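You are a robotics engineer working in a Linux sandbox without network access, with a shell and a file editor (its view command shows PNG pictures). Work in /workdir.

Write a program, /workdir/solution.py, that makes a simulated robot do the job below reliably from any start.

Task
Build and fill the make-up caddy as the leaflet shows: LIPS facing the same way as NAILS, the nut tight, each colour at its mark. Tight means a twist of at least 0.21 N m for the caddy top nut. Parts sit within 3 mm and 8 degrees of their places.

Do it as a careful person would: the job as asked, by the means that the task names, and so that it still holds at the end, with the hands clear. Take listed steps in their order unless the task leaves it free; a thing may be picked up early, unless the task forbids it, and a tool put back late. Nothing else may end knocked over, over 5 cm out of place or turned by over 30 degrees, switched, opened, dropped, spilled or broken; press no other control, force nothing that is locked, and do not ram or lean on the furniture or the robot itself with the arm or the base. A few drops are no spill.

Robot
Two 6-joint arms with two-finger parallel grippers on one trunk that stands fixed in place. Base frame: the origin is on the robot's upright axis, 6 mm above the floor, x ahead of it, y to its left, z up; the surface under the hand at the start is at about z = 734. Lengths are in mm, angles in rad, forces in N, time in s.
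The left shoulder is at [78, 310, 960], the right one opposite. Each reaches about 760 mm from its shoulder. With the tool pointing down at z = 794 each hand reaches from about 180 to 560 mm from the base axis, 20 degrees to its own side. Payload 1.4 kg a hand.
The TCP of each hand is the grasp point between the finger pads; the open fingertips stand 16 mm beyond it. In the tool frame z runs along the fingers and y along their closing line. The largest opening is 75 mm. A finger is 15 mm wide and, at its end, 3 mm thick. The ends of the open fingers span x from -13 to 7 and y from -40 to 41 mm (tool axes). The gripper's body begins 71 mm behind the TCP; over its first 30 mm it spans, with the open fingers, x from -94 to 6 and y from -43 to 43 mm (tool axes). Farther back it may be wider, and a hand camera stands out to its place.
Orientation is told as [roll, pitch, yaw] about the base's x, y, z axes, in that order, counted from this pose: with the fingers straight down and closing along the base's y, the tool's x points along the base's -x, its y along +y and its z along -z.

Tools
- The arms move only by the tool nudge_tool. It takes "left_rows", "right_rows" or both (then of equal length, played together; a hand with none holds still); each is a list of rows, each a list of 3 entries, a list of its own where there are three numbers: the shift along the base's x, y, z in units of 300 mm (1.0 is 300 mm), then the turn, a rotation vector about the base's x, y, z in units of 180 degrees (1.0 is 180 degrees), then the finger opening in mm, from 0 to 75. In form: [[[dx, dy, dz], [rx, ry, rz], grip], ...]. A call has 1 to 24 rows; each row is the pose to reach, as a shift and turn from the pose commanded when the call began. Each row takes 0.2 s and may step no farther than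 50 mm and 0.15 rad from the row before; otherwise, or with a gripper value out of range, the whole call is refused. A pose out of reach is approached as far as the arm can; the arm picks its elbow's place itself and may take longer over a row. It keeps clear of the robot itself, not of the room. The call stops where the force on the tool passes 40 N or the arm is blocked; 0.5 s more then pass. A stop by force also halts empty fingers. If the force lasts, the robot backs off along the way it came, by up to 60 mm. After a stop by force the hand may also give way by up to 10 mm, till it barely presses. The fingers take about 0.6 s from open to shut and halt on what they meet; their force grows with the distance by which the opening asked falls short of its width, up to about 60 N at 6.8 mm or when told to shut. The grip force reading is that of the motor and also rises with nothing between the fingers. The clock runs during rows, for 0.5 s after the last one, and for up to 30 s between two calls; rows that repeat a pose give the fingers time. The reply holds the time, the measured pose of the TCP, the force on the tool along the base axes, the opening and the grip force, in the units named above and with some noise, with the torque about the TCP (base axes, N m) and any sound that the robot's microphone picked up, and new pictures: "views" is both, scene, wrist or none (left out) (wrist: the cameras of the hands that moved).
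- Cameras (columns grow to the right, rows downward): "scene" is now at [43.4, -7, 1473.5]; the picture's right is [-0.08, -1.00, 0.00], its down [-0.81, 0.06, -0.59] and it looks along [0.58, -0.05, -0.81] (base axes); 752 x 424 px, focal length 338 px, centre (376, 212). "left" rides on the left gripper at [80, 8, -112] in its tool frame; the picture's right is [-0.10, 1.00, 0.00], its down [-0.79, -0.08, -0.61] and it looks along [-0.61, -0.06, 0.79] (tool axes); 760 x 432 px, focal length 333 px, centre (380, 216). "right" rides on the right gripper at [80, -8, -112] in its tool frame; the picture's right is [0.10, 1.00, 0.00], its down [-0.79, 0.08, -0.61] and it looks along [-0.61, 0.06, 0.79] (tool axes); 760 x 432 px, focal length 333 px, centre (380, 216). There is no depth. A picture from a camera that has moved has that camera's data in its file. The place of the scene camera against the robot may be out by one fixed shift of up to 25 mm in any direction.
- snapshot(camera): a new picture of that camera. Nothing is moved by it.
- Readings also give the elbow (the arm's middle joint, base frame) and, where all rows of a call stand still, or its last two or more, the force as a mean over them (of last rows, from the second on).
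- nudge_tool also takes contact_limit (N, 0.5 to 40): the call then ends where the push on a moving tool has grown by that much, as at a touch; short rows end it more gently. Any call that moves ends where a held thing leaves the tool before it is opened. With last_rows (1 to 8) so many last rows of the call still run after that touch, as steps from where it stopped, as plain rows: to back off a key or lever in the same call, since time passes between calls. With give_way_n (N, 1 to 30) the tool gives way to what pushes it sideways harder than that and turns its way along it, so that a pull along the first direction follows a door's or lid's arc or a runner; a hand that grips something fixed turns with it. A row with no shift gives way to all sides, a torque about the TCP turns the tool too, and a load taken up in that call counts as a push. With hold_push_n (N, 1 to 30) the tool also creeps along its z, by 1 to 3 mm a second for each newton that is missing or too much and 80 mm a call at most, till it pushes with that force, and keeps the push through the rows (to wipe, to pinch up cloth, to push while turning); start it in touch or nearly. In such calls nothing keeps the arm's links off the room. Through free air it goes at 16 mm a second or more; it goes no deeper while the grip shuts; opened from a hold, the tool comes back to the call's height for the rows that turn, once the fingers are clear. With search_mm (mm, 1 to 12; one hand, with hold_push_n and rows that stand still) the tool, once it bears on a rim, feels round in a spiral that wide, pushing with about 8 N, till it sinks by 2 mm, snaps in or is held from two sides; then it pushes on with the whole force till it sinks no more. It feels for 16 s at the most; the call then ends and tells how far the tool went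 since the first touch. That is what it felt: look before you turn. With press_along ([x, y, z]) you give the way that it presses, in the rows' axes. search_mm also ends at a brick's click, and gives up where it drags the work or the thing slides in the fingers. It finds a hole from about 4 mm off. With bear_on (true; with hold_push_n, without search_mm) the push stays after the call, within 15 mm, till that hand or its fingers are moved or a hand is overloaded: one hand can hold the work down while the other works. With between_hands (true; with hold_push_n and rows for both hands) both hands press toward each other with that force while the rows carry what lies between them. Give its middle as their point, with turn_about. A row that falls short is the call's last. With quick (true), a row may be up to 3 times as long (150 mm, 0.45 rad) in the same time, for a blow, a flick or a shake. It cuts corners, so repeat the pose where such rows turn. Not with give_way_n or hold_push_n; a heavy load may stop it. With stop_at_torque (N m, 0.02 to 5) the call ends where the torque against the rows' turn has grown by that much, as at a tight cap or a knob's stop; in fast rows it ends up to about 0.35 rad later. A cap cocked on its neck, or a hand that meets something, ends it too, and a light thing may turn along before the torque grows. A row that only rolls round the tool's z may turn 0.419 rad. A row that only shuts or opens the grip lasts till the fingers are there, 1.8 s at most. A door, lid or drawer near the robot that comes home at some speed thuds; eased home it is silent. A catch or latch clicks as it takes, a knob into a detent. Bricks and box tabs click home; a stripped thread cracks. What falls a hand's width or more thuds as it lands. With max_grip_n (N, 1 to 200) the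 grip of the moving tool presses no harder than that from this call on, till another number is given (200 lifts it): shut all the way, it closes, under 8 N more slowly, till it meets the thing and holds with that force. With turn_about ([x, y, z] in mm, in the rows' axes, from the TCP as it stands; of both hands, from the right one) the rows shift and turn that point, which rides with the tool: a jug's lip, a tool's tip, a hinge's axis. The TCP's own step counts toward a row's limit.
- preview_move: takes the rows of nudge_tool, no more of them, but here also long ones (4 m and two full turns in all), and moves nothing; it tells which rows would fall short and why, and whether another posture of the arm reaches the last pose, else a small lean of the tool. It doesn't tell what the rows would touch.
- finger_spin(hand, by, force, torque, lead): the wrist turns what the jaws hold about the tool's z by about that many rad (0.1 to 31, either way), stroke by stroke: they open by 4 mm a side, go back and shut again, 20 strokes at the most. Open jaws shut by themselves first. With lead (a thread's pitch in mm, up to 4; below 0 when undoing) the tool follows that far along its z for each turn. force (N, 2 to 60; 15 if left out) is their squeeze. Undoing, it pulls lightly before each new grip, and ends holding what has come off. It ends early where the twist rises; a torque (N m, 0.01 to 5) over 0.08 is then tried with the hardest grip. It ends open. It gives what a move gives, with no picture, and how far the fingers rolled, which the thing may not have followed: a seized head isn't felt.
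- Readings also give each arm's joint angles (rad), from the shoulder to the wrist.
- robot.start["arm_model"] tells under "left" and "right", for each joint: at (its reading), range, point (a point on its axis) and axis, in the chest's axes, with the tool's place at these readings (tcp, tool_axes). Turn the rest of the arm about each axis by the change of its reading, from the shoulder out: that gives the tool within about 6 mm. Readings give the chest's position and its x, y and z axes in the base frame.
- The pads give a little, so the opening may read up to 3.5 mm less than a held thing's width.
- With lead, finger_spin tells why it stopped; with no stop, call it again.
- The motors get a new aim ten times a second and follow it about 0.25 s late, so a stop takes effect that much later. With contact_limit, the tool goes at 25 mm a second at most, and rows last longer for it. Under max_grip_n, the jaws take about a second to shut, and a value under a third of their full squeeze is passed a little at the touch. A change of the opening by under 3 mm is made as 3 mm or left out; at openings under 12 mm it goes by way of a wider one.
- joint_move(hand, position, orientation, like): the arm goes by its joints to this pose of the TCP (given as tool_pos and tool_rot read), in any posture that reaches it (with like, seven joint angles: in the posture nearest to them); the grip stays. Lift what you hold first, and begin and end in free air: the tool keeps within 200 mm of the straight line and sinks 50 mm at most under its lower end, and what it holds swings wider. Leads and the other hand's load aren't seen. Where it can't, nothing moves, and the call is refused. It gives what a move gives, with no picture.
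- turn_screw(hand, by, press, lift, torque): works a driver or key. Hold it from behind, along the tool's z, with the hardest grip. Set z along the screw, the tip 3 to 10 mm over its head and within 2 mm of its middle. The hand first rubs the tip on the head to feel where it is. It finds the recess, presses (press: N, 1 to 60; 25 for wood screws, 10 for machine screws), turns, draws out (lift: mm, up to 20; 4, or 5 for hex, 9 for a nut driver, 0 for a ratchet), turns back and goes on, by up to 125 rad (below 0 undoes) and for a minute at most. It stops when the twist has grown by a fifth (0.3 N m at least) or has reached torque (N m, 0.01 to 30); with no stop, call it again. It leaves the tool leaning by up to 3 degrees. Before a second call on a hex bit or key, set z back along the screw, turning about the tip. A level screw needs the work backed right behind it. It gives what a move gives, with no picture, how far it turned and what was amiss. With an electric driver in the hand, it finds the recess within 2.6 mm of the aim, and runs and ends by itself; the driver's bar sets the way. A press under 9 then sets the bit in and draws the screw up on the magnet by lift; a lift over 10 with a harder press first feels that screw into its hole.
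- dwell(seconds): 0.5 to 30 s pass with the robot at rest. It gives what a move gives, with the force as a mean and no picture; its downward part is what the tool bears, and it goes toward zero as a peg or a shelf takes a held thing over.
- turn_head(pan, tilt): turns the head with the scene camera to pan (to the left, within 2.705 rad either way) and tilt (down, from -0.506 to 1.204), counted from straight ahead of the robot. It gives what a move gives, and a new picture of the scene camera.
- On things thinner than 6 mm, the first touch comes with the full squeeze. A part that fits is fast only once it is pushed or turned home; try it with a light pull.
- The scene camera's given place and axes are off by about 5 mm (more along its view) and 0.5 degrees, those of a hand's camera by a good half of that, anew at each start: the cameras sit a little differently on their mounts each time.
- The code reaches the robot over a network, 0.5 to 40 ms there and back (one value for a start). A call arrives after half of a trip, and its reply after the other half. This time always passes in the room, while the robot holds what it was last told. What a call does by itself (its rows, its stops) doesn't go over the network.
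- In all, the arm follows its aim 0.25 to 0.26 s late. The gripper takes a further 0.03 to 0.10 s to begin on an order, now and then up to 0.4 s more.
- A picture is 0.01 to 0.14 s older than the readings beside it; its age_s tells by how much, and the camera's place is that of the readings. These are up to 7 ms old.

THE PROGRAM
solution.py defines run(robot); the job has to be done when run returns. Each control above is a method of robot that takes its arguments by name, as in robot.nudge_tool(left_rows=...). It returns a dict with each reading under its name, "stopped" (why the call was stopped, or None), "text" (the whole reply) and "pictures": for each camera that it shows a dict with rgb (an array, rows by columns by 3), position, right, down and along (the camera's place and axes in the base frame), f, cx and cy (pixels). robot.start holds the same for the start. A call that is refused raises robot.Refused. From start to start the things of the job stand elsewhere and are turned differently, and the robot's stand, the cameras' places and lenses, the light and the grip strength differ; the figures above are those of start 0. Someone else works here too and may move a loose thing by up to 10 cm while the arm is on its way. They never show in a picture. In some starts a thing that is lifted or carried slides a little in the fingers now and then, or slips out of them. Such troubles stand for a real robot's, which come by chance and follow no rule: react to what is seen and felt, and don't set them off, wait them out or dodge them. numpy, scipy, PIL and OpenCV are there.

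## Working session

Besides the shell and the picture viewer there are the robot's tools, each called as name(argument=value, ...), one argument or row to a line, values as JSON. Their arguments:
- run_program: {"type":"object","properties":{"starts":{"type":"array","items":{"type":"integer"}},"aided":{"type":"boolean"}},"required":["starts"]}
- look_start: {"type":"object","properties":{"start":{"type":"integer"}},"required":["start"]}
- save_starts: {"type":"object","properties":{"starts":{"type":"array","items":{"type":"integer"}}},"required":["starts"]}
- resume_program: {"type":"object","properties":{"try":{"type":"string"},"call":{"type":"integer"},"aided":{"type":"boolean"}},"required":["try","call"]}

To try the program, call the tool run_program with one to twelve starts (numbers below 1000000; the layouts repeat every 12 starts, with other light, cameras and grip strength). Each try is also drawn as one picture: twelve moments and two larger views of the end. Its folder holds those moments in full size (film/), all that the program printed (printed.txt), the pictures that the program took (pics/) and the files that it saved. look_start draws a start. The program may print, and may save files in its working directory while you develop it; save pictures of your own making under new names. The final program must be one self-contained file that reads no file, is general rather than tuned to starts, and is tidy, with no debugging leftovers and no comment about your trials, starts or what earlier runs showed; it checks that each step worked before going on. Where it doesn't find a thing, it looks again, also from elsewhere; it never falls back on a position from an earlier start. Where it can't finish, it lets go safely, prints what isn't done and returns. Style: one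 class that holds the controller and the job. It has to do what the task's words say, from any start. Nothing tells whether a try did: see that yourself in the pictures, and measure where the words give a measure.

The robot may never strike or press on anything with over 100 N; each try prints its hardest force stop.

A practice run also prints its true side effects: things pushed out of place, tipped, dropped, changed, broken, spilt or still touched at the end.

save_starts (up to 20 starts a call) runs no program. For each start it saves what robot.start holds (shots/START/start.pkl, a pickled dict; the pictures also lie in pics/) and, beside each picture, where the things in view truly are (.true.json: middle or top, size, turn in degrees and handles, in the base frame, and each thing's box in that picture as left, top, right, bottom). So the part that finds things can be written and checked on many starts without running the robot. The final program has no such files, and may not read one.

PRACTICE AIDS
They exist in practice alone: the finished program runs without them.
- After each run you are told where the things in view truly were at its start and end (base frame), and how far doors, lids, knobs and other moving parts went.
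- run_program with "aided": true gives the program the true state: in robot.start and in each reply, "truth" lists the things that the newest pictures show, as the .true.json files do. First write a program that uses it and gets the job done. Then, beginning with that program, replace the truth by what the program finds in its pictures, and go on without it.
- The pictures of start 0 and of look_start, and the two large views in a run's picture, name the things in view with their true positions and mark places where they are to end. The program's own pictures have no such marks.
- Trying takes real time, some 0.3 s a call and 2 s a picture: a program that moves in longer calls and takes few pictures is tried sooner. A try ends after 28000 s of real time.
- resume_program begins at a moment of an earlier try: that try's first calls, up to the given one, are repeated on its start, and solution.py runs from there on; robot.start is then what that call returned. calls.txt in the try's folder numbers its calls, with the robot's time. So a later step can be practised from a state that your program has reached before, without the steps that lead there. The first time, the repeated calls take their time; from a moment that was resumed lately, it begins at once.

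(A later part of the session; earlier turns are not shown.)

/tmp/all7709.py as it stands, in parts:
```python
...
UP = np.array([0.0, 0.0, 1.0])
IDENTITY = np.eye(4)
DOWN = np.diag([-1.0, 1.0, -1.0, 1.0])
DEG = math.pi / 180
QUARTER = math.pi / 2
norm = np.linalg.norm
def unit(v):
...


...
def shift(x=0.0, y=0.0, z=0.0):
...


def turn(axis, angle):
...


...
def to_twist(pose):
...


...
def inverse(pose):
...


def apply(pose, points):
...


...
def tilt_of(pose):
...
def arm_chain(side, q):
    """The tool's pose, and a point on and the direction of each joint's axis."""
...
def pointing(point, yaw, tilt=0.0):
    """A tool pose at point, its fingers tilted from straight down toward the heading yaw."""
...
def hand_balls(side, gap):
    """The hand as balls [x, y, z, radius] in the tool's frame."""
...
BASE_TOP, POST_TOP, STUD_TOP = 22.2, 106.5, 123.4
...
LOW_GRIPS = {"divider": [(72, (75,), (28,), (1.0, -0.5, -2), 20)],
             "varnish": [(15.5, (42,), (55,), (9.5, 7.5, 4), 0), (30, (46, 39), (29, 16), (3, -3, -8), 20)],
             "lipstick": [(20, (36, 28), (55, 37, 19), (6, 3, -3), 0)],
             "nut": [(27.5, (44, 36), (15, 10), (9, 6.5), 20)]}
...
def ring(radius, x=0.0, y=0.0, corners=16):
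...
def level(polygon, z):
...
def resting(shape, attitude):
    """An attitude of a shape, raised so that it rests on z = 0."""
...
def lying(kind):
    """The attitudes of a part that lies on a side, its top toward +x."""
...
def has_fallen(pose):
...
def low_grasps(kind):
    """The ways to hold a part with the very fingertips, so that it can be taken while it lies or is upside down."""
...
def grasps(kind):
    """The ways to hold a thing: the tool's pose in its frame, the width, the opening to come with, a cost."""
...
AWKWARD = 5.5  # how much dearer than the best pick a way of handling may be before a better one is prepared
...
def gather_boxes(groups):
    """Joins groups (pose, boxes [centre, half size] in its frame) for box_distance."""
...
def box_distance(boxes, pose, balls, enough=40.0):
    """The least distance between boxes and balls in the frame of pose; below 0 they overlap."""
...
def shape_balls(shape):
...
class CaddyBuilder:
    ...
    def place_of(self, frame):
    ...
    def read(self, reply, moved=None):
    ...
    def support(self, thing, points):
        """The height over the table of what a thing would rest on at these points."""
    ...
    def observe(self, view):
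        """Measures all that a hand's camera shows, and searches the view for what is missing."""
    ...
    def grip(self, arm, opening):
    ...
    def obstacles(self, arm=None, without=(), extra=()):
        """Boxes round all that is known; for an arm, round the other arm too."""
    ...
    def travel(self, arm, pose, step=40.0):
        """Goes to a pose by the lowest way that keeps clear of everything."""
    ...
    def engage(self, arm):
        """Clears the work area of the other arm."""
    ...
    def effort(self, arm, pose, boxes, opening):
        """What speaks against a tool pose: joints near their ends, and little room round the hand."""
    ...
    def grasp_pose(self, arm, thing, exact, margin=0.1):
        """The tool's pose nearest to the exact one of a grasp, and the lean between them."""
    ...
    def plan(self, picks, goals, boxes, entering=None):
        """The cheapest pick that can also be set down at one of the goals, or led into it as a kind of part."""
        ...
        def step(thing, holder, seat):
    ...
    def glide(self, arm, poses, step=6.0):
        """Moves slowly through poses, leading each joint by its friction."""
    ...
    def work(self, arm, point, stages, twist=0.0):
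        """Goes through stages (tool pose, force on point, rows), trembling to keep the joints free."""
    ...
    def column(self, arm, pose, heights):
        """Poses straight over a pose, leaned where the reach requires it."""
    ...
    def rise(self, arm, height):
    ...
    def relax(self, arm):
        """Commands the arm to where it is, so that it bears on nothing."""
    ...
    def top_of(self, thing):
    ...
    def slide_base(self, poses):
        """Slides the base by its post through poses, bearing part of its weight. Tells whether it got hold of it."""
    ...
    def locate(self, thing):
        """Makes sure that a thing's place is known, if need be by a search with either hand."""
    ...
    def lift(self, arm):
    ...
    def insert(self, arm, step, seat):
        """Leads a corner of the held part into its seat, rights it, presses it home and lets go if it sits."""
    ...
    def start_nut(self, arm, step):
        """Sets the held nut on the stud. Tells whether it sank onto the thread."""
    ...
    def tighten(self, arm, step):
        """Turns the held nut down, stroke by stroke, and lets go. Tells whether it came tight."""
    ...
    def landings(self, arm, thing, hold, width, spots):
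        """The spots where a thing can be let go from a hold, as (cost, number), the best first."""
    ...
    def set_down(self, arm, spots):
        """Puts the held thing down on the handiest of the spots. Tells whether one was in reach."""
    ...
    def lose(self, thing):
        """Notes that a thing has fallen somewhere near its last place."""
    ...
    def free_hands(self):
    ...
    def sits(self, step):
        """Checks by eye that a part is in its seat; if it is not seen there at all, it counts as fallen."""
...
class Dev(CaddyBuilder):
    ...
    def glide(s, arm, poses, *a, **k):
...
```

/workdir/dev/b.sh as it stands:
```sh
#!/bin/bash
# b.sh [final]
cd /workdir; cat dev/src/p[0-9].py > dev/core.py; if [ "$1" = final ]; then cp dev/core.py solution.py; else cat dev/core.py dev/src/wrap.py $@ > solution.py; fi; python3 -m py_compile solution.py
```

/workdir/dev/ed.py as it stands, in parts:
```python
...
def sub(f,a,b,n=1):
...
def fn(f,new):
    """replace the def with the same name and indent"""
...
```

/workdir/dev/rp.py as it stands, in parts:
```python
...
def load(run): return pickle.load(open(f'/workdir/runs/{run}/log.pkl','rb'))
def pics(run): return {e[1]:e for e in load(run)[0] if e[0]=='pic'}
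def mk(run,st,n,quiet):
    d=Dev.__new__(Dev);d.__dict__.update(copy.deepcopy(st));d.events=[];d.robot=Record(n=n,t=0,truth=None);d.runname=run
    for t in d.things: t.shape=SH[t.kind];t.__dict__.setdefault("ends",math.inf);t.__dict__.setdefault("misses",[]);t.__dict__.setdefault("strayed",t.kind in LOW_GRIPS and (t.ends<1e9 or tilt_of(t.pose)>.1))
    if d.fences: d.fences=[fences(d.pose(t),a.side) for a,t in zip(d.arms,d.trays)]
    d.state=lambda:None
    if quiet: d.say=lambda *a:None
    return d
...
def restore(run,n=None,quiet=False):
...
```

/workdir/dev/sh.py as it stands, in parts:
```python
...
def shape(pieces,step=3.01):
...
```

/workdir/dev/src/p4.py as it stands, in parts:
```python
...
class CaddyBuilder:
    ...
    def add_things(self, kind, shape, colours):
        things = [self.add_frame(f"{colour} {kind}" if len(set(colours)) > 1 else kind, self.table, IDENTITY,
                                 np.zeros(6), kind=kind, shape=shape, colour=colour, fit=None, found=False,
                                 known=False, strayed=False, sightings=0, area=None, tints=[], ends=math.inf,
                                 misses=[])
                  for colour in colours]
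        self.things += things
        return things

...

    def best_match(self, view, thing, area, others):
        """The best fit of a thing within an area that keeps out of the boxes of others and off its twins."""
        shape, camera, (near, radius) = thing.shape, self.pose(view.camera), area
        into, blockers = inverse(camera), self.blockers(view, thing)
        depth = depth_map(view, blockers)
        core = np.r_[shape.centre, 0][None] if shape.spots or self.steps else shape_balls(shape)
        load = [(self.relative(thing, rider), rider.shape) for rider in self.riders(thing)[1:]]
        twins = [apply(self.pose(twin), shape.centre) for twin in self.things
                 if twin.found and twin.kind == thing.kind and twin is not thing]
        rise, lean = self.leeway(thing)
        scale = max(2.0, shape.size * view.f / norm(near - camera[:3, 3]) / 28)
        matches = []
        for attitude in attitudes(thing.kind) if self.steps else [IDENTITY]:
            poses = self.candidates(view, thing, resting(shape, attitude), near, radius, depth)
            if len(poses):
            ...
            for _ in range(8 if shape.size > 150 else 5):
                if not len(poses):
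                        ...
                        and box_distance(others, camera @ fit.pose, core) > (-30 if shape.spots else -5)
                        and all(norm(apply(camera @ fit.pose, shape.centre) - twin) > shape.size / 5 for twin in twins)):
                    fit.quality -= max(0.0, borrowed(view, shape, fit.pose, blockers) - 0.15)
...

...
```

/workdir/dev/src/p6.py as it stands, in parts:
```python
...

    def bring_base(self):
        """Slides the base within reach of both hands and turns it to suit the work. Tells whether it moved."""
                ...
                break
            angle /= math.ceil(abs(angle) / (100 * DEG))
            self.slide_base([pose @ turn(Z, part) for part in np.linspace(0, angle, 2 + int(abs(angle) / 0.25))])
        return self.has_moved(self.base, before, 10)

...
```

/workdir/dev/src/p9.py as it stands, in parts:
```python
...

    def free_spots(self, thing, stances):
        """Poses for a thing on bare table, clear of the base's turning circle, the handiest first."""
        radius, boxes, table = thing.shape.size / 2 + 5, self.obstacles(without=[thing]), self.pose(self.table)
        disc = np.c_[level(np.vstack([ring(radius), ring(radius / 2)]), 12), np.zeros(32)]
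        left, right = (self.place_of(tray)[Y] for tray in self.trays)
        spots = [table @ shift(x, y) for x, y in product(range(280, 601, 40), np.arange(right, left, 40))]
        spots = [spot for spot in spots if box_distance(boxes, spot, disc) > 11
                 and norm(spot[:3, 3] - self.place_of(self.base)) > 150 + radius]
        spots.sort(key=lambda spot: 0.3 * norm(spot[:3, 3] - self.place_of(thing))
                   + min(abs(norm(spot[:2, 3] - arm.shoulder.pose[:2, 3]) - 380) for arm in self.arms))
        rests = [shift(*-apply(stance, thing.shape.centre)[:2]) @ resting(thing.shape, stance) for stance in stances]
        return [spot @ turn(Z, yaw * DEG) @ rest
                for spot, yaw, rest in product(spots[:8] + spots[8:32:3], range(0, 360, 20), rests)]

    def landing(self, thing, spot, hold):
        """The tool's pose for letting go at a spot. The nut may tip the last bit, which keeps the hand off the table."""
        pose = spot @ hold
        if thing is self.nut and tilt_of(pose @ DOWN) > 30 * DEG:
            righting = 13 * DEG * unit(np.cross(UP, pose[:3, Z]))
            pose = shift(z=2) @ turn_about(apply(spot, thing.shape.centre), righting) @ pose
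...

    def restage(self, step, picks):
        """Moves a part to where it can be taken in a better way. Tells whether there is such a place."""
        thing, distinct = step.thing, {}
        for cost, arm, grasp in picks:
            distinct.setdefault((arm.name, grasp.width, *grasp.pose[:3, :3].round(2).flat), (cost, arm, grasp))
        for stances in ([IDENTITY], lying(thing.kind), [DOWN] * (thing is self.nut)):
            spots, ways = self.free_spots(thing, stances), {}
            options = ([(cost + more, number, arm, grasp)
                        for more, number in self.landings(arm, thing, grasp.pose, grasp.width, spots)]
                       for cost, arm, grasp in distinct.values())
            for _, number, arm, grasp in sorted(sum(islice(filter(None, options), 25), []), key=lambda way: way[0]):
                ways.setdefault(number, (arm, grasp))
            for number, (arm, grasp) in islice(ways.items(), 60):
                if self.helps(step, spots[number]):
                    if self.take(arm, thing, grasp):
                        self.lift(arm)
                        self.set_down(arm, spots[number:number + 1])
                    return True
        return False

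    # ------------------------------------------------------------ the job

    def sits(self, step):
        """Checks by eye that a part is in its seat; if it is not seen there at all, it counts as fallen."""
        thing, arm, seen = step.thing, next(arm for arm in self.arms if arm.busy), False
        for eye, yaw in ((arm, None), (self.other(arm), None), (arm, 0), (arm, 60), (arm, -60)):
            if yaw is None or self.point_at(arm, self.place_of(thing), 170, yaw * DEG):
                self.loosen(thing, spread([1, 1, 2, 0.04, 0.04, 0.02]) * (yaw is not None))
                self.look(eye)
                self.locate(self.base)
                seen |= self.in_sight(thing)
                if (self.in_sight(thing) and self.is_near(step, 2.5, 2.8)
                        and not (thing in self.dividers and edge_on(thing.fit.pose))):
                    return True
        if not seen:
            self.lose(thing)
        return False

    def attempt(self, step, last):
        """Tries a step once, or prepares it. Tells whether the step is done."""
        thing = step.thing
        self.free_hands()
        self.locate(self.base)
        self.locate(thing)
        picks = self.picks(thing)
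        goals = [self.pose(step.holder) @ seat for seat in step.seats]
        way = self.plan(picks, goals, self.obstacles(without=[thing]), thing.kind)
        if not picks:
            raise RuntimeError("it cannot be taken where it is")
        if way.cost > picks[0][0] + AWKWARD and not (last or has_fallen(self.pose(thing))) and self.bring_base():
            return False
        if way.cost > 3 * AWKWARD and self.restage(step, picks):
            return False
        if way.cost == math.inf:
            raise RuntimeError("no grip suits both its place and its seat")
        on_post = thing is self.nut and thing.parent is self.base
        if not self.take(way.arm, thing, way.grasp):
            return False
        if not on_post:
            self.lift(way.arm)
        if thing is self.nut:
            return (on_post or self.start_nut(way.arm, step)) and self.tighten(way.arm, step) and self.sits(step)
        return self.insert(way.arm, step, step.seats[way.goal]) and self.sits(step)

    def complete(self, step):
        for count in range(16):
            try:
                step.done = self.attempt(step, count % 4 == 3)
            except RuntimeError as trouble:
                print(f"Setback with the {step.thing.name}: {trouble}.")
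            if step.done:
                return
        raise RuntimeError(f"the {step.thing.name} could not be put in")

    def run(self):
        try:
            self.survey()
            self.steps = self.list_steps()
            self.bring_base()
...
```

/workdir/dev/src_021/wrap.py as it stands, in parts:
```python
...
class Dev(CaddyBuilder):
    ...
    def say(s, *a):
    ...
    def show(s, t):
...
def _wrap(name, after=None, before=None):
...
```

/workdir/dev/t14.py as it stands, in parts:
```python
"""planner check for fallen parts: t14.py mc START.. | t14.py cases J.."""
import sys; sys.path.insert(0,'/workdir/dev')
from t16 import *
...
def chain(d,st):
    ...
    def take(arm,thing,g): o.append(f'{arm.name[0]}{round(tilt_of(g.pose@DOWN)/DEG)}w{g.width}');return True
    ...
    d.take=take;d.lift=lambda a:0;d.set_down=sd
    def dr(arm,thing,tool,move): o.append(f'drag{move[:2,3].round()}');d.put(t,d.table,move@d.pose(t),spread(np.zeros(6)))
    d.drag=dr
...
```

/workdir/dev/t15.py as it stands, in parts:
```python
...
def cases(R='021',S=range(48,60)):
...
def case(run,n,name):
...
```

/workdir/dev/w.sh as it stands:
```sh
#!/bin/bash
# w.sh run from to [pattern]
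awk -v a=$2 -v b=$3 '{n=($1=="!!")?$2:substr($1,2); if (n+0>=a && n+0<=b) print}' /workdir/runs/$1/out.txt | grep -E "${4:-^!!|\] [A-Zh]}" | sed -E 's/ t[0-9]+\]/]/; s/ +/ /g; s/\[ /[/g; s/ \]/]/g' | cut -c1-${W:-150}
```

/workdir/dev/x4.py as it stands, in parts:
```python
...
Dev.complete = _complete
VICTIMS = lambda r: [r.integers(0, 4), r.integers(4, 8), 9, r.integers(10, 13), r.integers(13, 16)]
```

```bash
cd /workdir; cat > /tmp/e.py <<'E'
import sys; sys.path.insert(0,'/workdir/dev')
from ed import *
fn('p9','''
    def free_spots(self, thing, stances):
        """Poses for a thing on bare table, the handiest first."""
        radius, boxes, table = thing.shape.size / 2, self.obstacles(without=[thing]), self.pose(self.table)
        disc = np.c_[level(np.vstack([ring(radius - 5), ring(radius / 2)]), 12), np.zeros(32)]
        left, right = (self.place_of(tray)[Y] for tray in self.trays)

        def cost(spot):
            crowded = norm(spot[:3, 3] - self.place_of(self.base)) < 155 + radius
            return (min(abs(norm(spot[:2, 3] - arm.shoulder.pose[:2, 3]) - 380) for arm in self.arms)
                    + 0.3 * norm(spot[:3, 3] - self.place_of(thing)) + 100 * crowded
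                    - 8 * box_distance(boxes, shift(z=18) @ spot, disc))

        spots = [table @ shift(x, y) for x, y in product(range(270, 601, 30), np.arange(right, left, 30))]
        spots = sorted((spot for spot in spots if box_distance(boxes, spot, disc) > 11), key=cost)
        rests = [shift(*-apply(stance, thing.shape.centre)[:2]) @ resting(thing.shape, stance) for stance in stances]
        return [spot @ turn(Z, yaw * DEG) @ rest
                for spot, yaw, rest in product(spots[:6] + spots[6::1 + len(spots) // 16], range(0, 360, 20), rests)]
''')
fn('p9','''
    def helps(self, step, spot, at_once):
        """Whether a part could be righted further from a spot or, if it stands there, be taken (to its seat at once)."""
        picks = self.picks(step.thing, spot)
        if has_fallen(spot):
            return sum(tilt_of(grasp.pose @ DOWN) < tilt_of(spot) - 35 * DEG for _, _, grasp in picks) > 3
        if at_once:
            return self.way_in(step, picks).cost < 2 * AWKWARD
        return any(cost < 1.5 * AWKWARD for cost, _, _ in picks)

    def way_in(self, step, picks):
        goals = [self.pose(step.holder) @ seat for seat in step.seats]
        return self.plan(picks, goals, self.obstacles(without=[step.thing]), step.thing.kind)
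''')
fn('p9','''
    def restage(self, step, picks):
        """Moves a part to where it can be taken in a better way. Tells whether there is such a place."""
        thing, distinct = step.thing, {}
        for cost, arm, grasp in picks:
            distinct.setdefault((arm.name, grasp.width, *grasp.pose[:3, :3].round(2).flat), (cost, arm, grasp))
        fallen = has_fallen(self.pose(thing))
        for stances in ([IDENTITY], lying(thing.kind), [DOWN] * (thing is self.nut))[:3 if fallen else 1]:
            spots, ways = self.free_spots(thing, stances), {}
            options = ([(cost + more, number, arm, grasp)
                        for more, number in self.landings(arm, thing, grasp.pose, grasp.width, spots)]
                       for cost, arm, grasp in distinct.values())
            for _, number, arm, grasp in sorted(sum(islice(filter(None, options), 25), []), key=lambda way: way[0]):
                ways.setdefault(number, (arm, grasp))
            for at_once, (number, (arm, grasp)) in product((True, False)[:1 + fallen], islice(ways.items(), 80)):
                if self.helps(step, spots[number], at_once):
                    if self.take(arm, thing, grasp):
                        self.lift(arm)
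                        self.set_down(arm, spots[number:number + 1])
                    return True
        return False

    def shove(self, thing):
        """Draws a part that cannot be gripped to where it can. Tells whether there is a way to."""
        pose, boxes, balls = self.pose(thing), self.obstacles(without=[thing]), shape_balls(thing.shape)
        top = np.r_[apply(pose, thing.shape.centre)[:2], self.top_of(thing)]
        tools = [(arm, pointing(top, yaw * DEG, tilt * DEG) @ shift(-2, 0, -16), tilt / 30)
                 for arm, yaw, tilt in product(self.arms, range(0, 360, 20), range(-30, 61, 15))]
        room, best = min(5.0, box_distance(boxes, shift(z=8) @ pose, balls) - 1), Record(gain=len(self.picks(thing)))
        for way in np.vstack([ring(distance, corners=12) for distance in (35, 80)]):
            moves = [shift(*share * way) for share in np.linspace(0, 1, 5)]
            if min(box_distance(boxes, shift(z=8) @ move @ pose, balls) for move in moves) > room:
                costs = [cost + sum(self.effort(arm, move @ tool, boxes, 0) for move in moves[::2])
                         for arm, tool, cost in tools]
                gain = len(self.picks(thing, moves[-1] @ pose)) if min(costs) < math.inf else 0
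                if gain > best.gain:
                    best = Record(gain=gain, start=tools[np.argmin(costs)][:2], move=moves[-1])
        if hasattr(best, "move"):
            self.drag(*best.start, thing, best.move)
        return hasattr(best, "move")

    def drag(self, arm, tool, thing, move):
        """Presses the shut fingertips on a thing and slides it along."""
        tip = apply(tool, 16 * UP)
        self.engage(arm)
        self.grip(arm, 0)
        if self.travel(arm, *self.column(arm, tool, [15])):
            self.glide(arm, [shift(z=4) @ tool])
            self.work(arm, tip, [(tool, -3 * UP, 8), (move @ tool, -3 * UP + 2 * unit(move[:3, 3]), 16)])
            self.relax(arm)
            self.rise(arm, 30)
            self.lose(thing)
''')
fn('p9','''
    def attempt(self, step, last):
        """Tries a step once, or prepares it. Tells whether the step is done."""
        thing = step.thing
        self.free_hands()
        self.locate(self.base)
        self.locate(thing)
        picks = self.picks(thing)
        way = self.way_in(step, picks)
        awkward = picks and way.cost > picks[0][0] + AWKWARD
        if awkward and not (last or has_fallen(self.pose(thing))) and self.bring_base():
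            return False
        if way.cost > 3 * AWKWARD and self.restage(step, picks):
            return False
        if way.cost == math.inf:
            self.dislodge(thing)
            return False
        on_post = thing is self.nut and thing.parent is self.base
        if not self.take(way.arm, thing, way.grasp):
            return False
        if not on_post:
            self.lift(way.arm)
        if thing is self.nut:
            return (on_post or self.start_nut(way.arm, step)) and self.tighten(way.arm, step) and self.sits(step)
        return self.insert(way.arm, step, step.seats[way.goal]) and self.sits(step)
''')
sub('p9','''    # ------------------------------------------------------------ the job
''','''    def dislodge(self, thing):
        """Shoves a part that no grip suits, or turns the base under it. Failing that, it doubts the sighting."""
        centre = apply(self.pose(thing), thing.shape.centre)
        if not self.shove(thing):
            turned = self.support(thing, centre[None])[0] == BASE_TOP and self.turn_base(QUARTER)
            self.lose(thing)
            if not turned:
                thing.duds.append(centre)
                raise RuntimeError("it cannot be taken where it seems to be")

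    # ------------------------------------------------------------ the job
''')
fn('p9','''
    def complete(self, step):
        troubles = []
        for count in range(20):
            try:
                step.done = self.attempt(step, count % 4 == 3)
            except RuntimeError as trouble:
                troubles.append(str(trouble))
                if troubles.count(str(trouble)) > 3:
                    raise RuntimeError(f"{step.thing.name}: {trouble}") from None
            if step.done:
                return
        raise RuntimeError(f"the {step.thing.name} could not be put in")
''')
sub('p6','''            angle /= math.ceil(abs(angle) / (100 * DEG))
            self.slide_base([pose @ turn(Z, part) for part in np.linspace(0, angle, 2 + int(abs(angle) / 0.25))])
''','''            self.turn_base(angle / math.ceil(abs(angle) / (100 * DEG)))
''')
sub('p6','''    def bring_base(self):''','''    def turn_base(self, angle):
        parts = np.linspace(0, angle, 2 + int(abs(angle) / 0.25))
        return self.tier.parent is not self.base and self.slide_base([self.pose(self.base) @ turn(Z, a) for a in parts])

    def bring_base(self):''')
sub('p4','misses=[])','misses=[], duds=[])')
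sub('p4','''                 if twin.found and twin.kind == thing.kind and twin is not thing]''','''                 if twin.found and twin.kind == thing.kind and twin is not thing] + thing.duds''')
E
python3 /tmp/e.py; sed -i 's/t.__dict__.setdefault("misses",\[\]);/&t.__dict__.setdefault("duds",[]);/' dev/rp.py; sed -i 's/def dr(arm,thing,tool,move)/def dr(arm,tool,thing,move)/' dev/t14.py
(python3 dev/t14.py mc 36 38 40 41 > /tmp/1.txt 2>&1 &  (python3 dev/t14.py mc 42 43 44 45;python3 dev/t14.py cases 1 6 32 33 | sed 's/ ok / OK /') > /tmp/2.txt 2>&1; wait); cat /tmp/1.txt /tmp/2.txt | grep -E -v ' ok [^d]*$' ; cat /tmp/1.txt /tmp/2.txt | grep ' ok ' | awk '{n=gsub(/>/,">"); print $2,n}' | sort | uniq -c | tr '\n' ' '
```

```text
36 nut [368.  78.] 22.2 90 ok 113 4.1 drag[69. 40.] l82w27.5 >[387. 178.]t90 l58w27.5 >[390. 194.]t0 9s
36 nut [405.  34.] 22.2 90 ok 106 4.1 drag[30. 17.] r70w27.5 >[ 436. -136.]t90 r42w27.5 >[ 420. -136.]t0 10s
36 nut [361.  76.] 22.2 90 ok 115 4.1 drag[69. 40.] l66w27.5 >[390. 194.]t0 3s
38 varnish [238.  56.] 22.2 90 ok 131 2.2 drag[ 0. 80.] 9s
40 divider [256.  34.] 22.2 90 ok 64 0.7 drag[40. 69.] l54w72 >[ 449. -146.]t0 4s
40 varnish [158.  14.] 0.0 90 FAIL 0 inf 2s
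40 nut [266.  79.] 22.2 180 ok 133 4.2 drag[-40.  69.] l142w27.5 >[ 423. -161.]t90 r54w27.5 >[ 420. -176.]t0 7s
41 nut [319.  97.] 22.2 90 ok 115 4.3 drag[-40.  69.] l54w27.5 >[360. 234.]t0 3s
41 lipstick [252.  -7.] 22.2 90 FAIL 0 inf 2s
41 lipstick [318.  -3.] 111.5 90 ok 556 4.5 drag[ -0. -35.] 10s
42 divider [257.  48.] 22.2 90 ok 39 0.7 drag[ -0. -80.] r58w72 >[ 500. -158.]t90 l46w72 >[361. 238.]t0 5s
42 lipstick [231.  13.] 22.2 90 FAIL 0 inf 2s
43 divider [251.  25.] 22.2 90 ok 47 1.5 drag[40. 69.] l54w72 >[ 330. -224.]t0 5s
43 nut [193. -21.] 0.0 90 FAIL 0 inf 2s
43 lipstick [199. -67.] 0.0 90 FAIL 0 inf 2s
44 divider [217.  -3.] 22.2 90 ok 65 2.6 drag[ 40. -69.] l58w72 >[ 422. -226.]t90 l46w72 >[ 451. -109.]t0 7s
44 varnish [167. 105.] 0.0 90 FAIL 0 inf 2s
44 lipstick [364. -31.] 22.2 90 ok 19 5.1 drag[35.  0.] 2s
45 nut [330. -77.] 22.2 180 ok 117 4.3 drag[ 40. -69.] r122w27.5 >[ 428. -164.]t90 r50w27.5 >[ 390. -207.]t0 24s
1 divider OK 31 0.9 l90w72 >[280. -20.]t90 l54w72 >[269.  17.]t0 2s
6 blue varnish OK 424 10.2 drag[-30. -17.] r122w30 >[ 380. -196.]t90 3s
32 pink lipstick OK 26 0.0 drag[80.  0.] 0s
33 divider OK 44 6.5 l102w72 >[290. 254.]t90 l42w72 >[569.   7.]t0 2s
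     12 divider 1      12 divider 2      13 lipstick 0       7 lipstick 1       1 lipstick 2       2 nut 0       9 nut 1      12 nut 2       7 varnish 0       6 varnish 1       9 varnish 2 
```

```bash
cd /workdir; cat > dev/t17.py <<'E'
"""smoke test with ideal motion and blind eyes"""
import sys; sys.path.insert(0,'/workdir/dev')
from t16 import *
from rp import _cur
def mock(d):
    def play(arm,commands,**o):
        for a,b in zip([arm.command]+list(commands),commands):
            t=to_twist(inverse(arm_chain(arm.side,a)[0])@arm_chain(arm.side,b)[0]);k=3 if o.get('quick') else 1
            assert norm(t[:3])<50*k and norm(t[3:])<.15*k,t
        arm.command=arm.q=commands[-1];arm.gap=arm.grasp.width-1 if arm.held else arm.opening;return True
    d.play=play;d.robot.last=load(d.runname)[1][-1][3]
    def look(arm):
        for t in d.things:
            t.found=t.known=True;t.sightings=3;t.ends=99;t.fit=Record(quality=.9,pose=shift(0,100,100))
    d.look=look
if __name__=='__main__':
    C=list(cases())
    for j in map(int,sys.argv[1:]):
        run,n,name,w=C[j];d,v,st,T=case(run,n,name);mock(d);L=[];d.say=lambda *a:a[0].isupper() and a[0] not in('WORK','WATCH') and L.append(a[0])
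        try: d.complete(st)
        except RuntimeError as e: L.append(e)
        print(j,name,st.done,*L[:30])
E
cat >> dev/src/wrap.py <<'E'
_wrap('drag', None, lambda s, arm, tool, t, move: s.say('DRAG', t.name, s.show(t), move[:2, 3], round(tilt_of(tool @ DOWN) / DEG)))
_wrap('dislodge', None, lambda s, t: s.say('DISLODGE', t.name, s.show(t)))
E
python3 - <<'E'
s=open('/workdir/dev/x4.py').read()
s=s[:s.index('VICTIMS = lambda')]+'''VICTIMS = lambda r: [r.integers(0, 4), r.integers(4, 8), 8 + (r.random() > .3), r.integers(10, 16)]
def _restage(s, st, picks):
    if not hasattr(s, 'shoved') and has_fallen(s.pose(st.thing)) and s.rnd.random() < .4:
        s.shoved = 1; real = s.picks; s.picks = lambda t, at=None, **k: [] if at is None else real(t, at, **k)
        try: r = s.shove(st.thing)
        finally: del s.picks
        if r: return True
    return _rs(s, st, picks)
_rs = Dev.restage; Dev.restage = _restage
'''
open('/workdir/dev/x4.py','w').write(s)
E
python3 dev/t17.py 6 7 15 24 34 0 4; dev/b.sh dev/x4.py
```

```text
Traceback (most recent call last):
  File "/workdir/dev/t17.py", line 20, in <module>
    try: d.complete(st)
         ~~~~~~~~~~^^^^
  File "/tmp/all7781.py", line 2128, in complete
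    step.done = self.attempt(step, count % 4 == 3)
                ~~~~~~~~~~~~^^^^^^^^^^^^^^^^^^^^^^
  File "/tmp/all7781.py", line 2248, in _attempt
    try: return CaddyBuilder.attempt(s, st, last)
                ~~~~~~~~~~~~~~~~~~~~^^^^^^^^^^^^^
  File "/tmp/all7781.py", line 2113, in attempt
    self.dislodge(thing)
    ~~~~~~~~~~~~~^^^^^^^
  File "/tmp/all7781.py", line 2221, in f
    before and before(s, *a, **k); r = getattr(CaddyBuilder, name)(s, *a, **k); after and after(s, r, *a, **k); return r
                                       ~~~~~~~~~~~~~~~~~~~~~~~~~~~^^^^^^^^^^^^
  File "/tmp/all7781.py", line 2074, in dislodge
    if not self.shove(thing):
           ~~~~~~~~~~^^^^^^^
  File "/tmp/all7781.py", line 2056, in shove
    self.drag(*best.start, thing, best.move)
    ~~~~~~~~~^^^^^^^^^^^^^^^^^^^^^^^^^^^^^^^
  File "/tmp/all7781.py", line 2221, in f
    before and before(s, *a, **k); r = getattr(CaddyBuilder, name)(s, *a, **k); after and after(s, r, *a, **k); return r
                                       ~~~~~~~~~~~~~~~~~~~~~~~~~~~^^^^^^^^^^^^
  File "/tmp/all7781.py", line 2066, in drag
    self.work(arm, tip, [(tool, -3 * UP, 8), (move @ tool, -3 * UP + 2 * unit(move[:3, 3]), 16)])
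    ~~~~~~~~~^^^^^^^^^^^^^^^^^^^^^^^^^^^^^^^^^^^^^^^^^^^^^^^^^^^^^^^^^^^^^^^^^^^^^^^^^^^^^^^^^^^^
  File "/tmp/all7781.py", line 2221, in f
    before and before(s, *a, **k); r = getattr(CaddyBuilder, name)(s, *a, **k); after and after(s, r, *a, **k); return r
                                                                                          ~~~~~^^^^^^^^^^^^^^^
  File "/tmp/all7781.py", line 2225, in <lambda>
    _wrap('work', lambda s, r, arm, *a: s.say('WORK', r, _off(s, _cur(s)) if arm.held is not s.base else (s.err(arm, a[1][0][0]), a[1][0][1], round(a[2], 2)), 'F', s.robot.last[arm.name + '_contact_force']))
                                                                                                                                                                    ~~~~~~~~~~~~^^^^^^^^^^^^^^^^^^^^^^^^^^^^^
KeyError: 'right_contact_force'
```

```bash
cd /workdir; sed -i "s/d.robot.last=load(d.runname)\[1\]\[-1\]\[3\]/d.robot.last=[x for x in load(d.runname)[1] if x[1]=='turn_head'][0][3]/" dev/t17.py; python3 dev/t17.py 6 7 15 24 34 0 4 2>&1 | tail -12 | cut -c1-330
```

```text
6 blue varnish False RESTAGE RESTAGED DISLODGE DRAG LOST RESTAGE RESTAGED DISLODGE DRAG LOST RESTAGE RESTAGED DISLODGE DRAG LOST RESTAGE RESTAGED DISLODGE DRAG LOST RESTAGE RESTAGED DISLODGE DRAG LOST RESTAGE RESTAGED DISLODGE DRAG LOST
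7 beige lipstick False SETDOWN SETDOWN RESTAGE TAKE TOOK SETDOWN RESTAGED TAKE TOOK HOVER HOVER HOVER HOVER HOVER HOVER INSERTED SETDOWN TAKE TOOK HOVER HOVER HOVER HOVER HOVER HOVER INSERTED SETDOWN TAKE TOOK HOVER
15 divider False SETDOWN SETDOWN RESTAGE TAKE TOOK SETDOWN RESTAGED TAKE TOOK HOVER HOVER HOVER HOVER HOVER HOVER INSERTED SETDOWN TAKE TOOK HOVER HOVER HOVER HOVER HOVER HOVER INSERTED SETDOWN TAKE TOOK HOVER
24 divider False SETDOWN SETDOWN RESTAGE TAKE TOOK SETDOWN RESTAGED TURN TAKE TOOK TAKE TOOK TURN TAKE TOOK TAKE TOOK TAKE TOOK TAKE TOOK TAKE TOOK TAKE TOOK TAKE TOOK HOVER HOVER HOVER
34 blue varnish False SETDOWN SETDOWN RESTAGE TAKE TOOK SETDOWN RESTAGED TAKE TOOK HOVER HOVER HOVER HOVER HOVER HOVER INSERTED SETDOWN TAKE TOOK HOVER HOVER HOVER HOVER HOVER HOVER INSERTED SETDOWN TAKE TOOK HOVER
0 divider False RESTAGE RESTAGED DISLODGE DRAG LOST RESTAGE RESTAGED DISLODGE DRAG LOST RESTAGE RESTAGED DISLODGE DRAG LOST RESTAGE RESTAGED DISLODGE DRAG LOST RESTAGE RESTAGED DISLODGE DRAG LOST RESTAGE RESTAGED DISLODGE DRAG LOST
4 red lipstick False RESTAGE RESTAGED DISLODGE DRAG LOST RESTAGE RESTAGED DISLODGE DRAG LOST RESTAGE RESTAGED DISLODGE DRAG LOST RESTAGE RESTAGED DISLODGE DRAG LOST RESTAGE RESTAGED DISLODGE DRAG LOST RESTAGE RESTAGED DISLODGE DRAG LOST
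```

```bash
cd /workdir; cat > /tmp/e.py <<'E'
import sys; sys.path.insert(0,'/workdir/dev')
from ed import *
sub('p4','''        twins = [apply(self.pose(twin), shape.centre) for twin in self.things
                 if twin.found and twin.kind == thing.kind and twin is not thing] + thing.duds
''','')
sub('p4','''                        and all(norm(apply(camera @ fit.pose, shape.centre) - twin) > shape.size / 5 for twin in twins)):''','''                        and not self.ruled_out(thing, apply(camera @ fit.pose, shape.centre))):''')
sub('p4','''    def best_match(self''','''    def ruled_out(self, thing, centre):
        """Whether a place is that of a twin of a thing, or one where it twice could not be taken."""
        twins = [apply(self.pose(twin), twin.shape.centre) for twin in self.things
                 if twin.found and twin.kind == thing.kind and twin is not thing]
        return sum(norm(centre - place) < thing.shape.size / 5 for place in 2 * twins + thing.duds) > 1

    def best_match(self''')
sub('p4','''that keeps out of the boxes of others and off its twins."""''','''that keeps out of the boxes of others."""''')
fn('p9','''
    def dislodge(self, thing):
        """Shoves a part that no grip suits, or turns the base under it. It is then looked for afresh."""
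        centre = apply(self.pose(thing), thing.shape.centre)
        thing.duds.append(centre)
        moved = self.shove(thing) or self.support(thing, centre[None])[0] == BASE_TOP and self.turn_base(QUARTER)
        self.lose(thing)
        if not moved:
            raise RuntimeError("it cannot be taken where it seems to be")
''')
sub('p9','''            self.rise(arm, 30)
            self.lose(thing)
''','''            self.rise(arm, 30)
''')
E
python3 /tmp/e.py; sed -i 's/        if r: return True/        if r: s.lose(st.thing); return True/' dev/x4.py; python3 dev/t17.py 6 | cut -c1-100; cat > /tmp/a.py <<'E'
import sys; sys.path.insert(0,'/workdir/dev')
from t16 import *
import re
# replay the false finds
for run,name,a,b in (('021_start48','divider',152,217),('021_start53','nut',500,962),('021_start58','divider',188,224)):
    N=[int(m[1]) for m in re.finditer(r'\[(\d+) t\d+\] hunt %s True'%name,open(f'/workdir/runs/{run}/out.txt').read()) if a<=int(m[1])<=b]
    for n in N[-6:]:
        d,v=restore(run,n,True);L=[];d.say=lambda *x:x[0]=='hunt' and x[1]==name and L.append(x[2:]);d.observe(v);print(run,n,L[-1:])
E
python3 /tmp/a.py; dev/w.sh 021_start48 152 217 'hunt divider True'; dev/w.sh 021_start53 500 962 'hunt nut True|DROP' | (head -4; tail -6); dev/w.sh 021_start58 188 224 'hunt divider True'
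```

```text
6 blue varnish False RESTAGE RESTAGED DISLODGE DRAG LOST RESTAGE RESTAGED DISLODGE DRAG LOST RESTAGE
021_start48 155 [(False, np.float64(0.49), '')]
021_start53 560 [(True, np.float64(0.83), '[445.3 228.1 742.3] yaw 11.2 tilt 0.2')]
021_start53 562 [(True, np.float64(0.99), '[446.6 227.6 740.1] yaw 29.5 tilt 0.4')]
021_start53 718 [(True, np.float64(0.77), '[344.8 242.6 734.1] yaw 8.8 tilt 0.3')]
021_start53 839 [(True, np.float64(0.9), '[344.8 243.2 737.1] yaw 7.9 tilt 1.3')]
021_start58 195 [(False, np.float64(0.55), '')]
021_start58 199 [(False, np.float64(0.44), '')]
021_start58 203 [(False, np.float64(0.51), '')]
021_start58 216 [(False, np.float64(0.48), '')]
021_start58 220 [(False, np.float64(0.45), '')]
[155] hunt divider True 0.72 [271.5 2.5 776.1] yaw 28.1 tilt 93.1
[554] DROP nut 10 26
[560] hunt nut True 0.86 [349.1 154.7 778.1] yaw 23.2 tilt 90.8
[562] hunt nut True 0.99 [446.6 227.6 740.1] yaw 29.5 tilt 0.4
[718] hunt nut True 0.92 [349.9 150. 763.3] yaw 5.3 tilt 90.3
[195] hunt divider True 0.84 [347.2 -91.5 759.2] yaw 112.6 tilt 27.4
[199] hunt divider True 0.85 [306.7 -61.8 722.6] yaw 25.0 tilt 15.1
[203] hunt divider True 0.77 [349.7 -93.3 782.8] yaw -64.6 tilt 7.3
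[216] hunt divider True 0.65 [266.6 -114.2 784.9] yaw -65.9 tilt 90.0
[220] hunt divider True 0.79 [345.3 -95.7 776.2] yaw -65.1 tilt 8.2
```

```bash
cd /workdir; W=120 dev/w.sh 021_start53 562 722 '^!!|\] (TAKE|TOOK|SETB|SETD|LOST|RESTAGE |HOVER|SITS|STROKE|WATCH)|ends' | awk '!/WATCH/ || ++w<8' | head -50
```

```text
[562] ends nut 39 [-0. -0. 1.]
[564] ends nut 71 [-0. -0. 1.]
[564] TAKE nut left [447.2 228. 739.4] yaw 27.8 tilt 0.4 tilt 5 [-1.7 1. 21.8]
[577] TOOK False 52.4 [0.2 0.8 1.5 0.8 1.6 0.2]
[577] TAKE nut left [447.2 228. 739.4] yaw 27.8 tilt 0.4 tilt 5 [-1.7 1. 21.8]
[590] TOOK False 52.4 [0.2 0.8 1.5 0.8 1.6 0.2]
[590] TAKE nut left [447.2 228. 739.4] yaw 27.8 tilt 0.4 tilt 5 [-1.7 1. 21.8]
[601] TOOK True 29.2 [0.2 0.8 1.6 0.7 1.6 0.4]
[603] WATCH [201.1 64. -86.6] [-0. 0.6 -1.4] inhand [0.6 0. -0.1 0. 0.1 -0.6] 29.2
[603] HOVER nut (0, 0)
[606] WATCH [7.9 -14.3 38.1] [-1.4 -0.8 -2.] inhand [0.1 1.4 0.3 -0.6 0.2 -0.7] 29.2
[610] WATCH [0.1 -11.7 20.7] [-2.2 0.4 -1.7] inhand [0.2 1.3 0.2 -0.8 0.5 -0.6] 28.9
[613] WATCH [0. -7.4 20.1] [-1.2 0.4 -1.6] inhand [0.2 1.3 0. -0.9 0.7 -0.5] 28.9
[616] WATCH [0.2 -4.2 20.3] [-1.2 0.1 -1.8] inhand [0.3 1.3 -0. -0.9 0.8 -0.5] 28.9
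[618] WATCH [-0.2 -4. 20.4] [-1.4 0.3 -1.9] inhand [0.3 1.3 -0.1 -0.9 0.9 -0.5] 28.9
[621] WATCH [-0.1 -4. 20.4] [-1.2 0.2 -1.8] inhand [0.3 1.3 -0.1 -0.9 1. -0.5] 28.9
[622] HOVER nut (0, 0)
[641] HOVER nut (0, 0)
[660] HOVER nut (0, 0)
[673] HOVER nut (0, 0)
[692] HOVER nut (0, 0)
[705] SETDOWN nut
[718] ends nut 0 [-0.7 -0.7 -0.]
[720] ends nut 2 [-0.7 -0.7 -0.]
```

```bash
cd /workdir; python3 dev/ov.py 021_start53 3 0.6 562 564 603 610 621 718 >/dev/null; grep -E '^(57[3-6]|58[6-9]) ' runs/021_start53/calls.txt | cut -c1-100; python3 - <<'E'
import sys; sys.path.insert(0,'/workdir/dev')
from rp import *
print([(n,r.get('left_finger_gap')) for n,_,_,r in load('021_start53')[1] if 571<n<590 and 'left_finger_gap' in r])
E
cat runs/02[01]*/out.txt | grep -A22 'TAKE nut' | grep TOOK | awk '{print $4,$5}' | sort | uniq -c | tr '\n' ' '
```

```text
573 1153.8 s snapshot
574 1159.9 s nudge_tool
575 1160.7 s nudge_tool
576 1162.0 s nudge_tool
586 1180.6 s snapshot
587 1186.8 s nudge_tool
588 1187.5 s nudge_tool
589 1188.9 s nudge_tool
[(572, 52.0), (574, 30.3), (575, 30.3), (576, 52.4), (577, 52.4), (578, 52.4), (579, 52.4), (581, 52.4), (582, 52.4), (583, 52.4), (585, 52.4), (587, 30.3), (588, 30.3), (589, 52.4)]
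      1 False 51.7       9 False 52.0       2 False 52.4       3 True 26.0       2 True 26.2       1 True 26.3       1 True 26.4       1 True 26.6       2 True 26.8       8 True 26.9       4 True 27.0       1 True 27.1       1 True 27.2       1 True 27.3       1 True 29.2 
```

View /workdir/v/a.png

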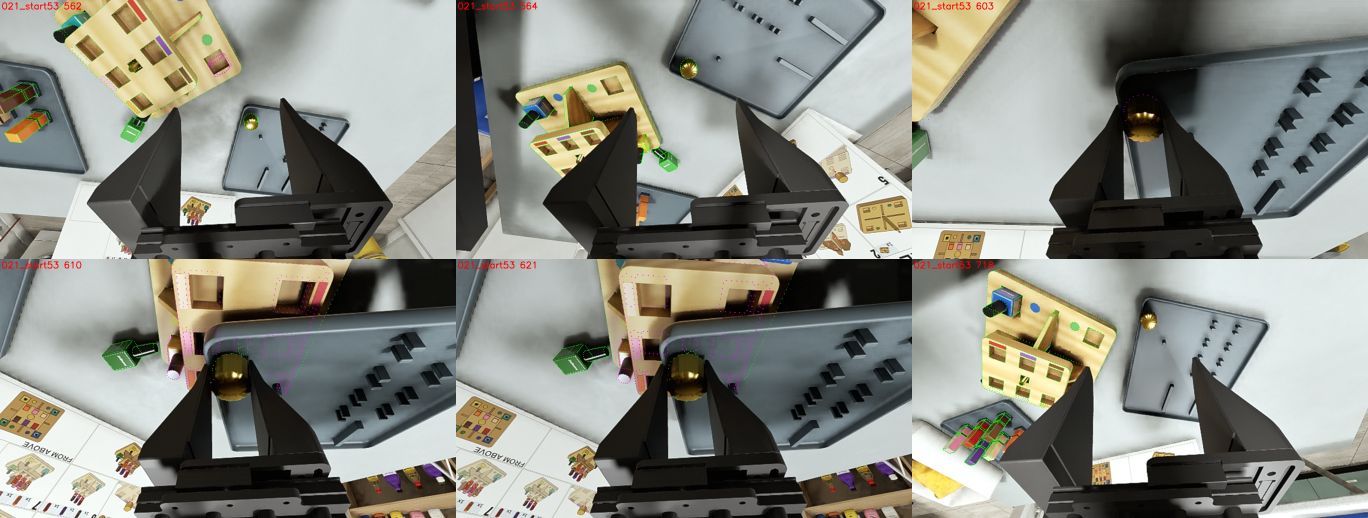

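```bash
cd /workdir; cat > /tmp/e.py <<'E'
import sys; sys.path.insert(0,'/workdir/dev')
from ed import *
fn('p5','''
    def picks(self, thing, at=None, gone=()):
        """The ways to pick a thing up where it is (or at a pose), as (cost, arm, grasp), the best first."""
        boxes, at, ways = self.obstacles(without=[thing, *gone]), self.pose(thing) if at is None else at, []
        own = gather_boxes([(IDENTITY, thing.shape.boxes)])
        options = grasps(thing.kind) + (low_grasps(thing.kind) if has_fallen(at) and thing.kind in LOW_GRIPS else [])
        near = [arm for arm in self.arms if norm(at[:2, 3] - arm.shoulder.pose[:2, 3]) < 730]
        for arm, grasp in product(near, options):
            pose, lean = self.grasp_pose(arm, thing, at @ grasp.pose)
            cost = grasp.cost + lean / (2 * DEG) + self.effort(arm, pose, boxes, grasp.opening)
            shut = hand_balls(arm.side, round(grasp.width + 2))
            if (cost < math.inf and box_distance(own, grasp.pose, shut[shut[:, 3] > 0]) > 5
                    and box_distance(boxes, pose, shut) > 0.5):
                cost += sum(used is arm and np.trace(inverse(hold) @ grasp.pose) > 3.8 for used, hold in thing.misses)
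                ways.append((cost, arm, grasp))
        return sorted(ways, key=lambda way: way[0])
''')
E
python3 /tmp/e.py; cat > /tmp/a.py <<'E'
import sys; sys.path.insert(0,'/workdir/dev')
from t16 import *
for S in (36,37,44,45):
    run=f'020_start{S}';P=pics(run);o=[]
    for i in (0,4,8):
        n=min(n for n in P if P[n][4]['steps'] and sum(s.done for s in P[n][4]['steps'])==i);d,v=restore(run,n,True);p=d.picks(d.base);o.append((len(p),p and round(p[0][0],1)))
        if i==0: o.append([len(d.picks(s.thing)) for s in d.steps])
    print(S,*o)
d,v=restore('021_start53',564,True);d.observe(v);print(len(d.picks(d.nut)))
E
python3 /tmp/a.py | sed 's/np.float64//g'; dev/b.sh dev/x4.py
```

```text
36 (45, (0.9)) [63, 63, 63, 63, 74, 42, 165, 137, 13, 104, 23, 20, 25, 25, 20, 25] (14, (5.9)) (11, (6.6))
37 (51, (0.9)) [77, 75, 71, 59, 189, 129, 189, 164, 4, 194, 24, 18, 25, 27, 17, 26] (7, (6.8)) (9, (6.7))
44 (66, (0.9)) [61, 57, 58, 60, 49, 27, 96, 76, 11, 114, 26, 20, 25, 26, 19, 26] (10, (6.8)) (8, (6.8))
45 (68, (0.9)) [37, 39, 41, 45, 27, 11, 73, 54, 129, 110, 27, 18, 25, 27, 17, 25] (11, (6.6)) (11, (6.6))
0
```

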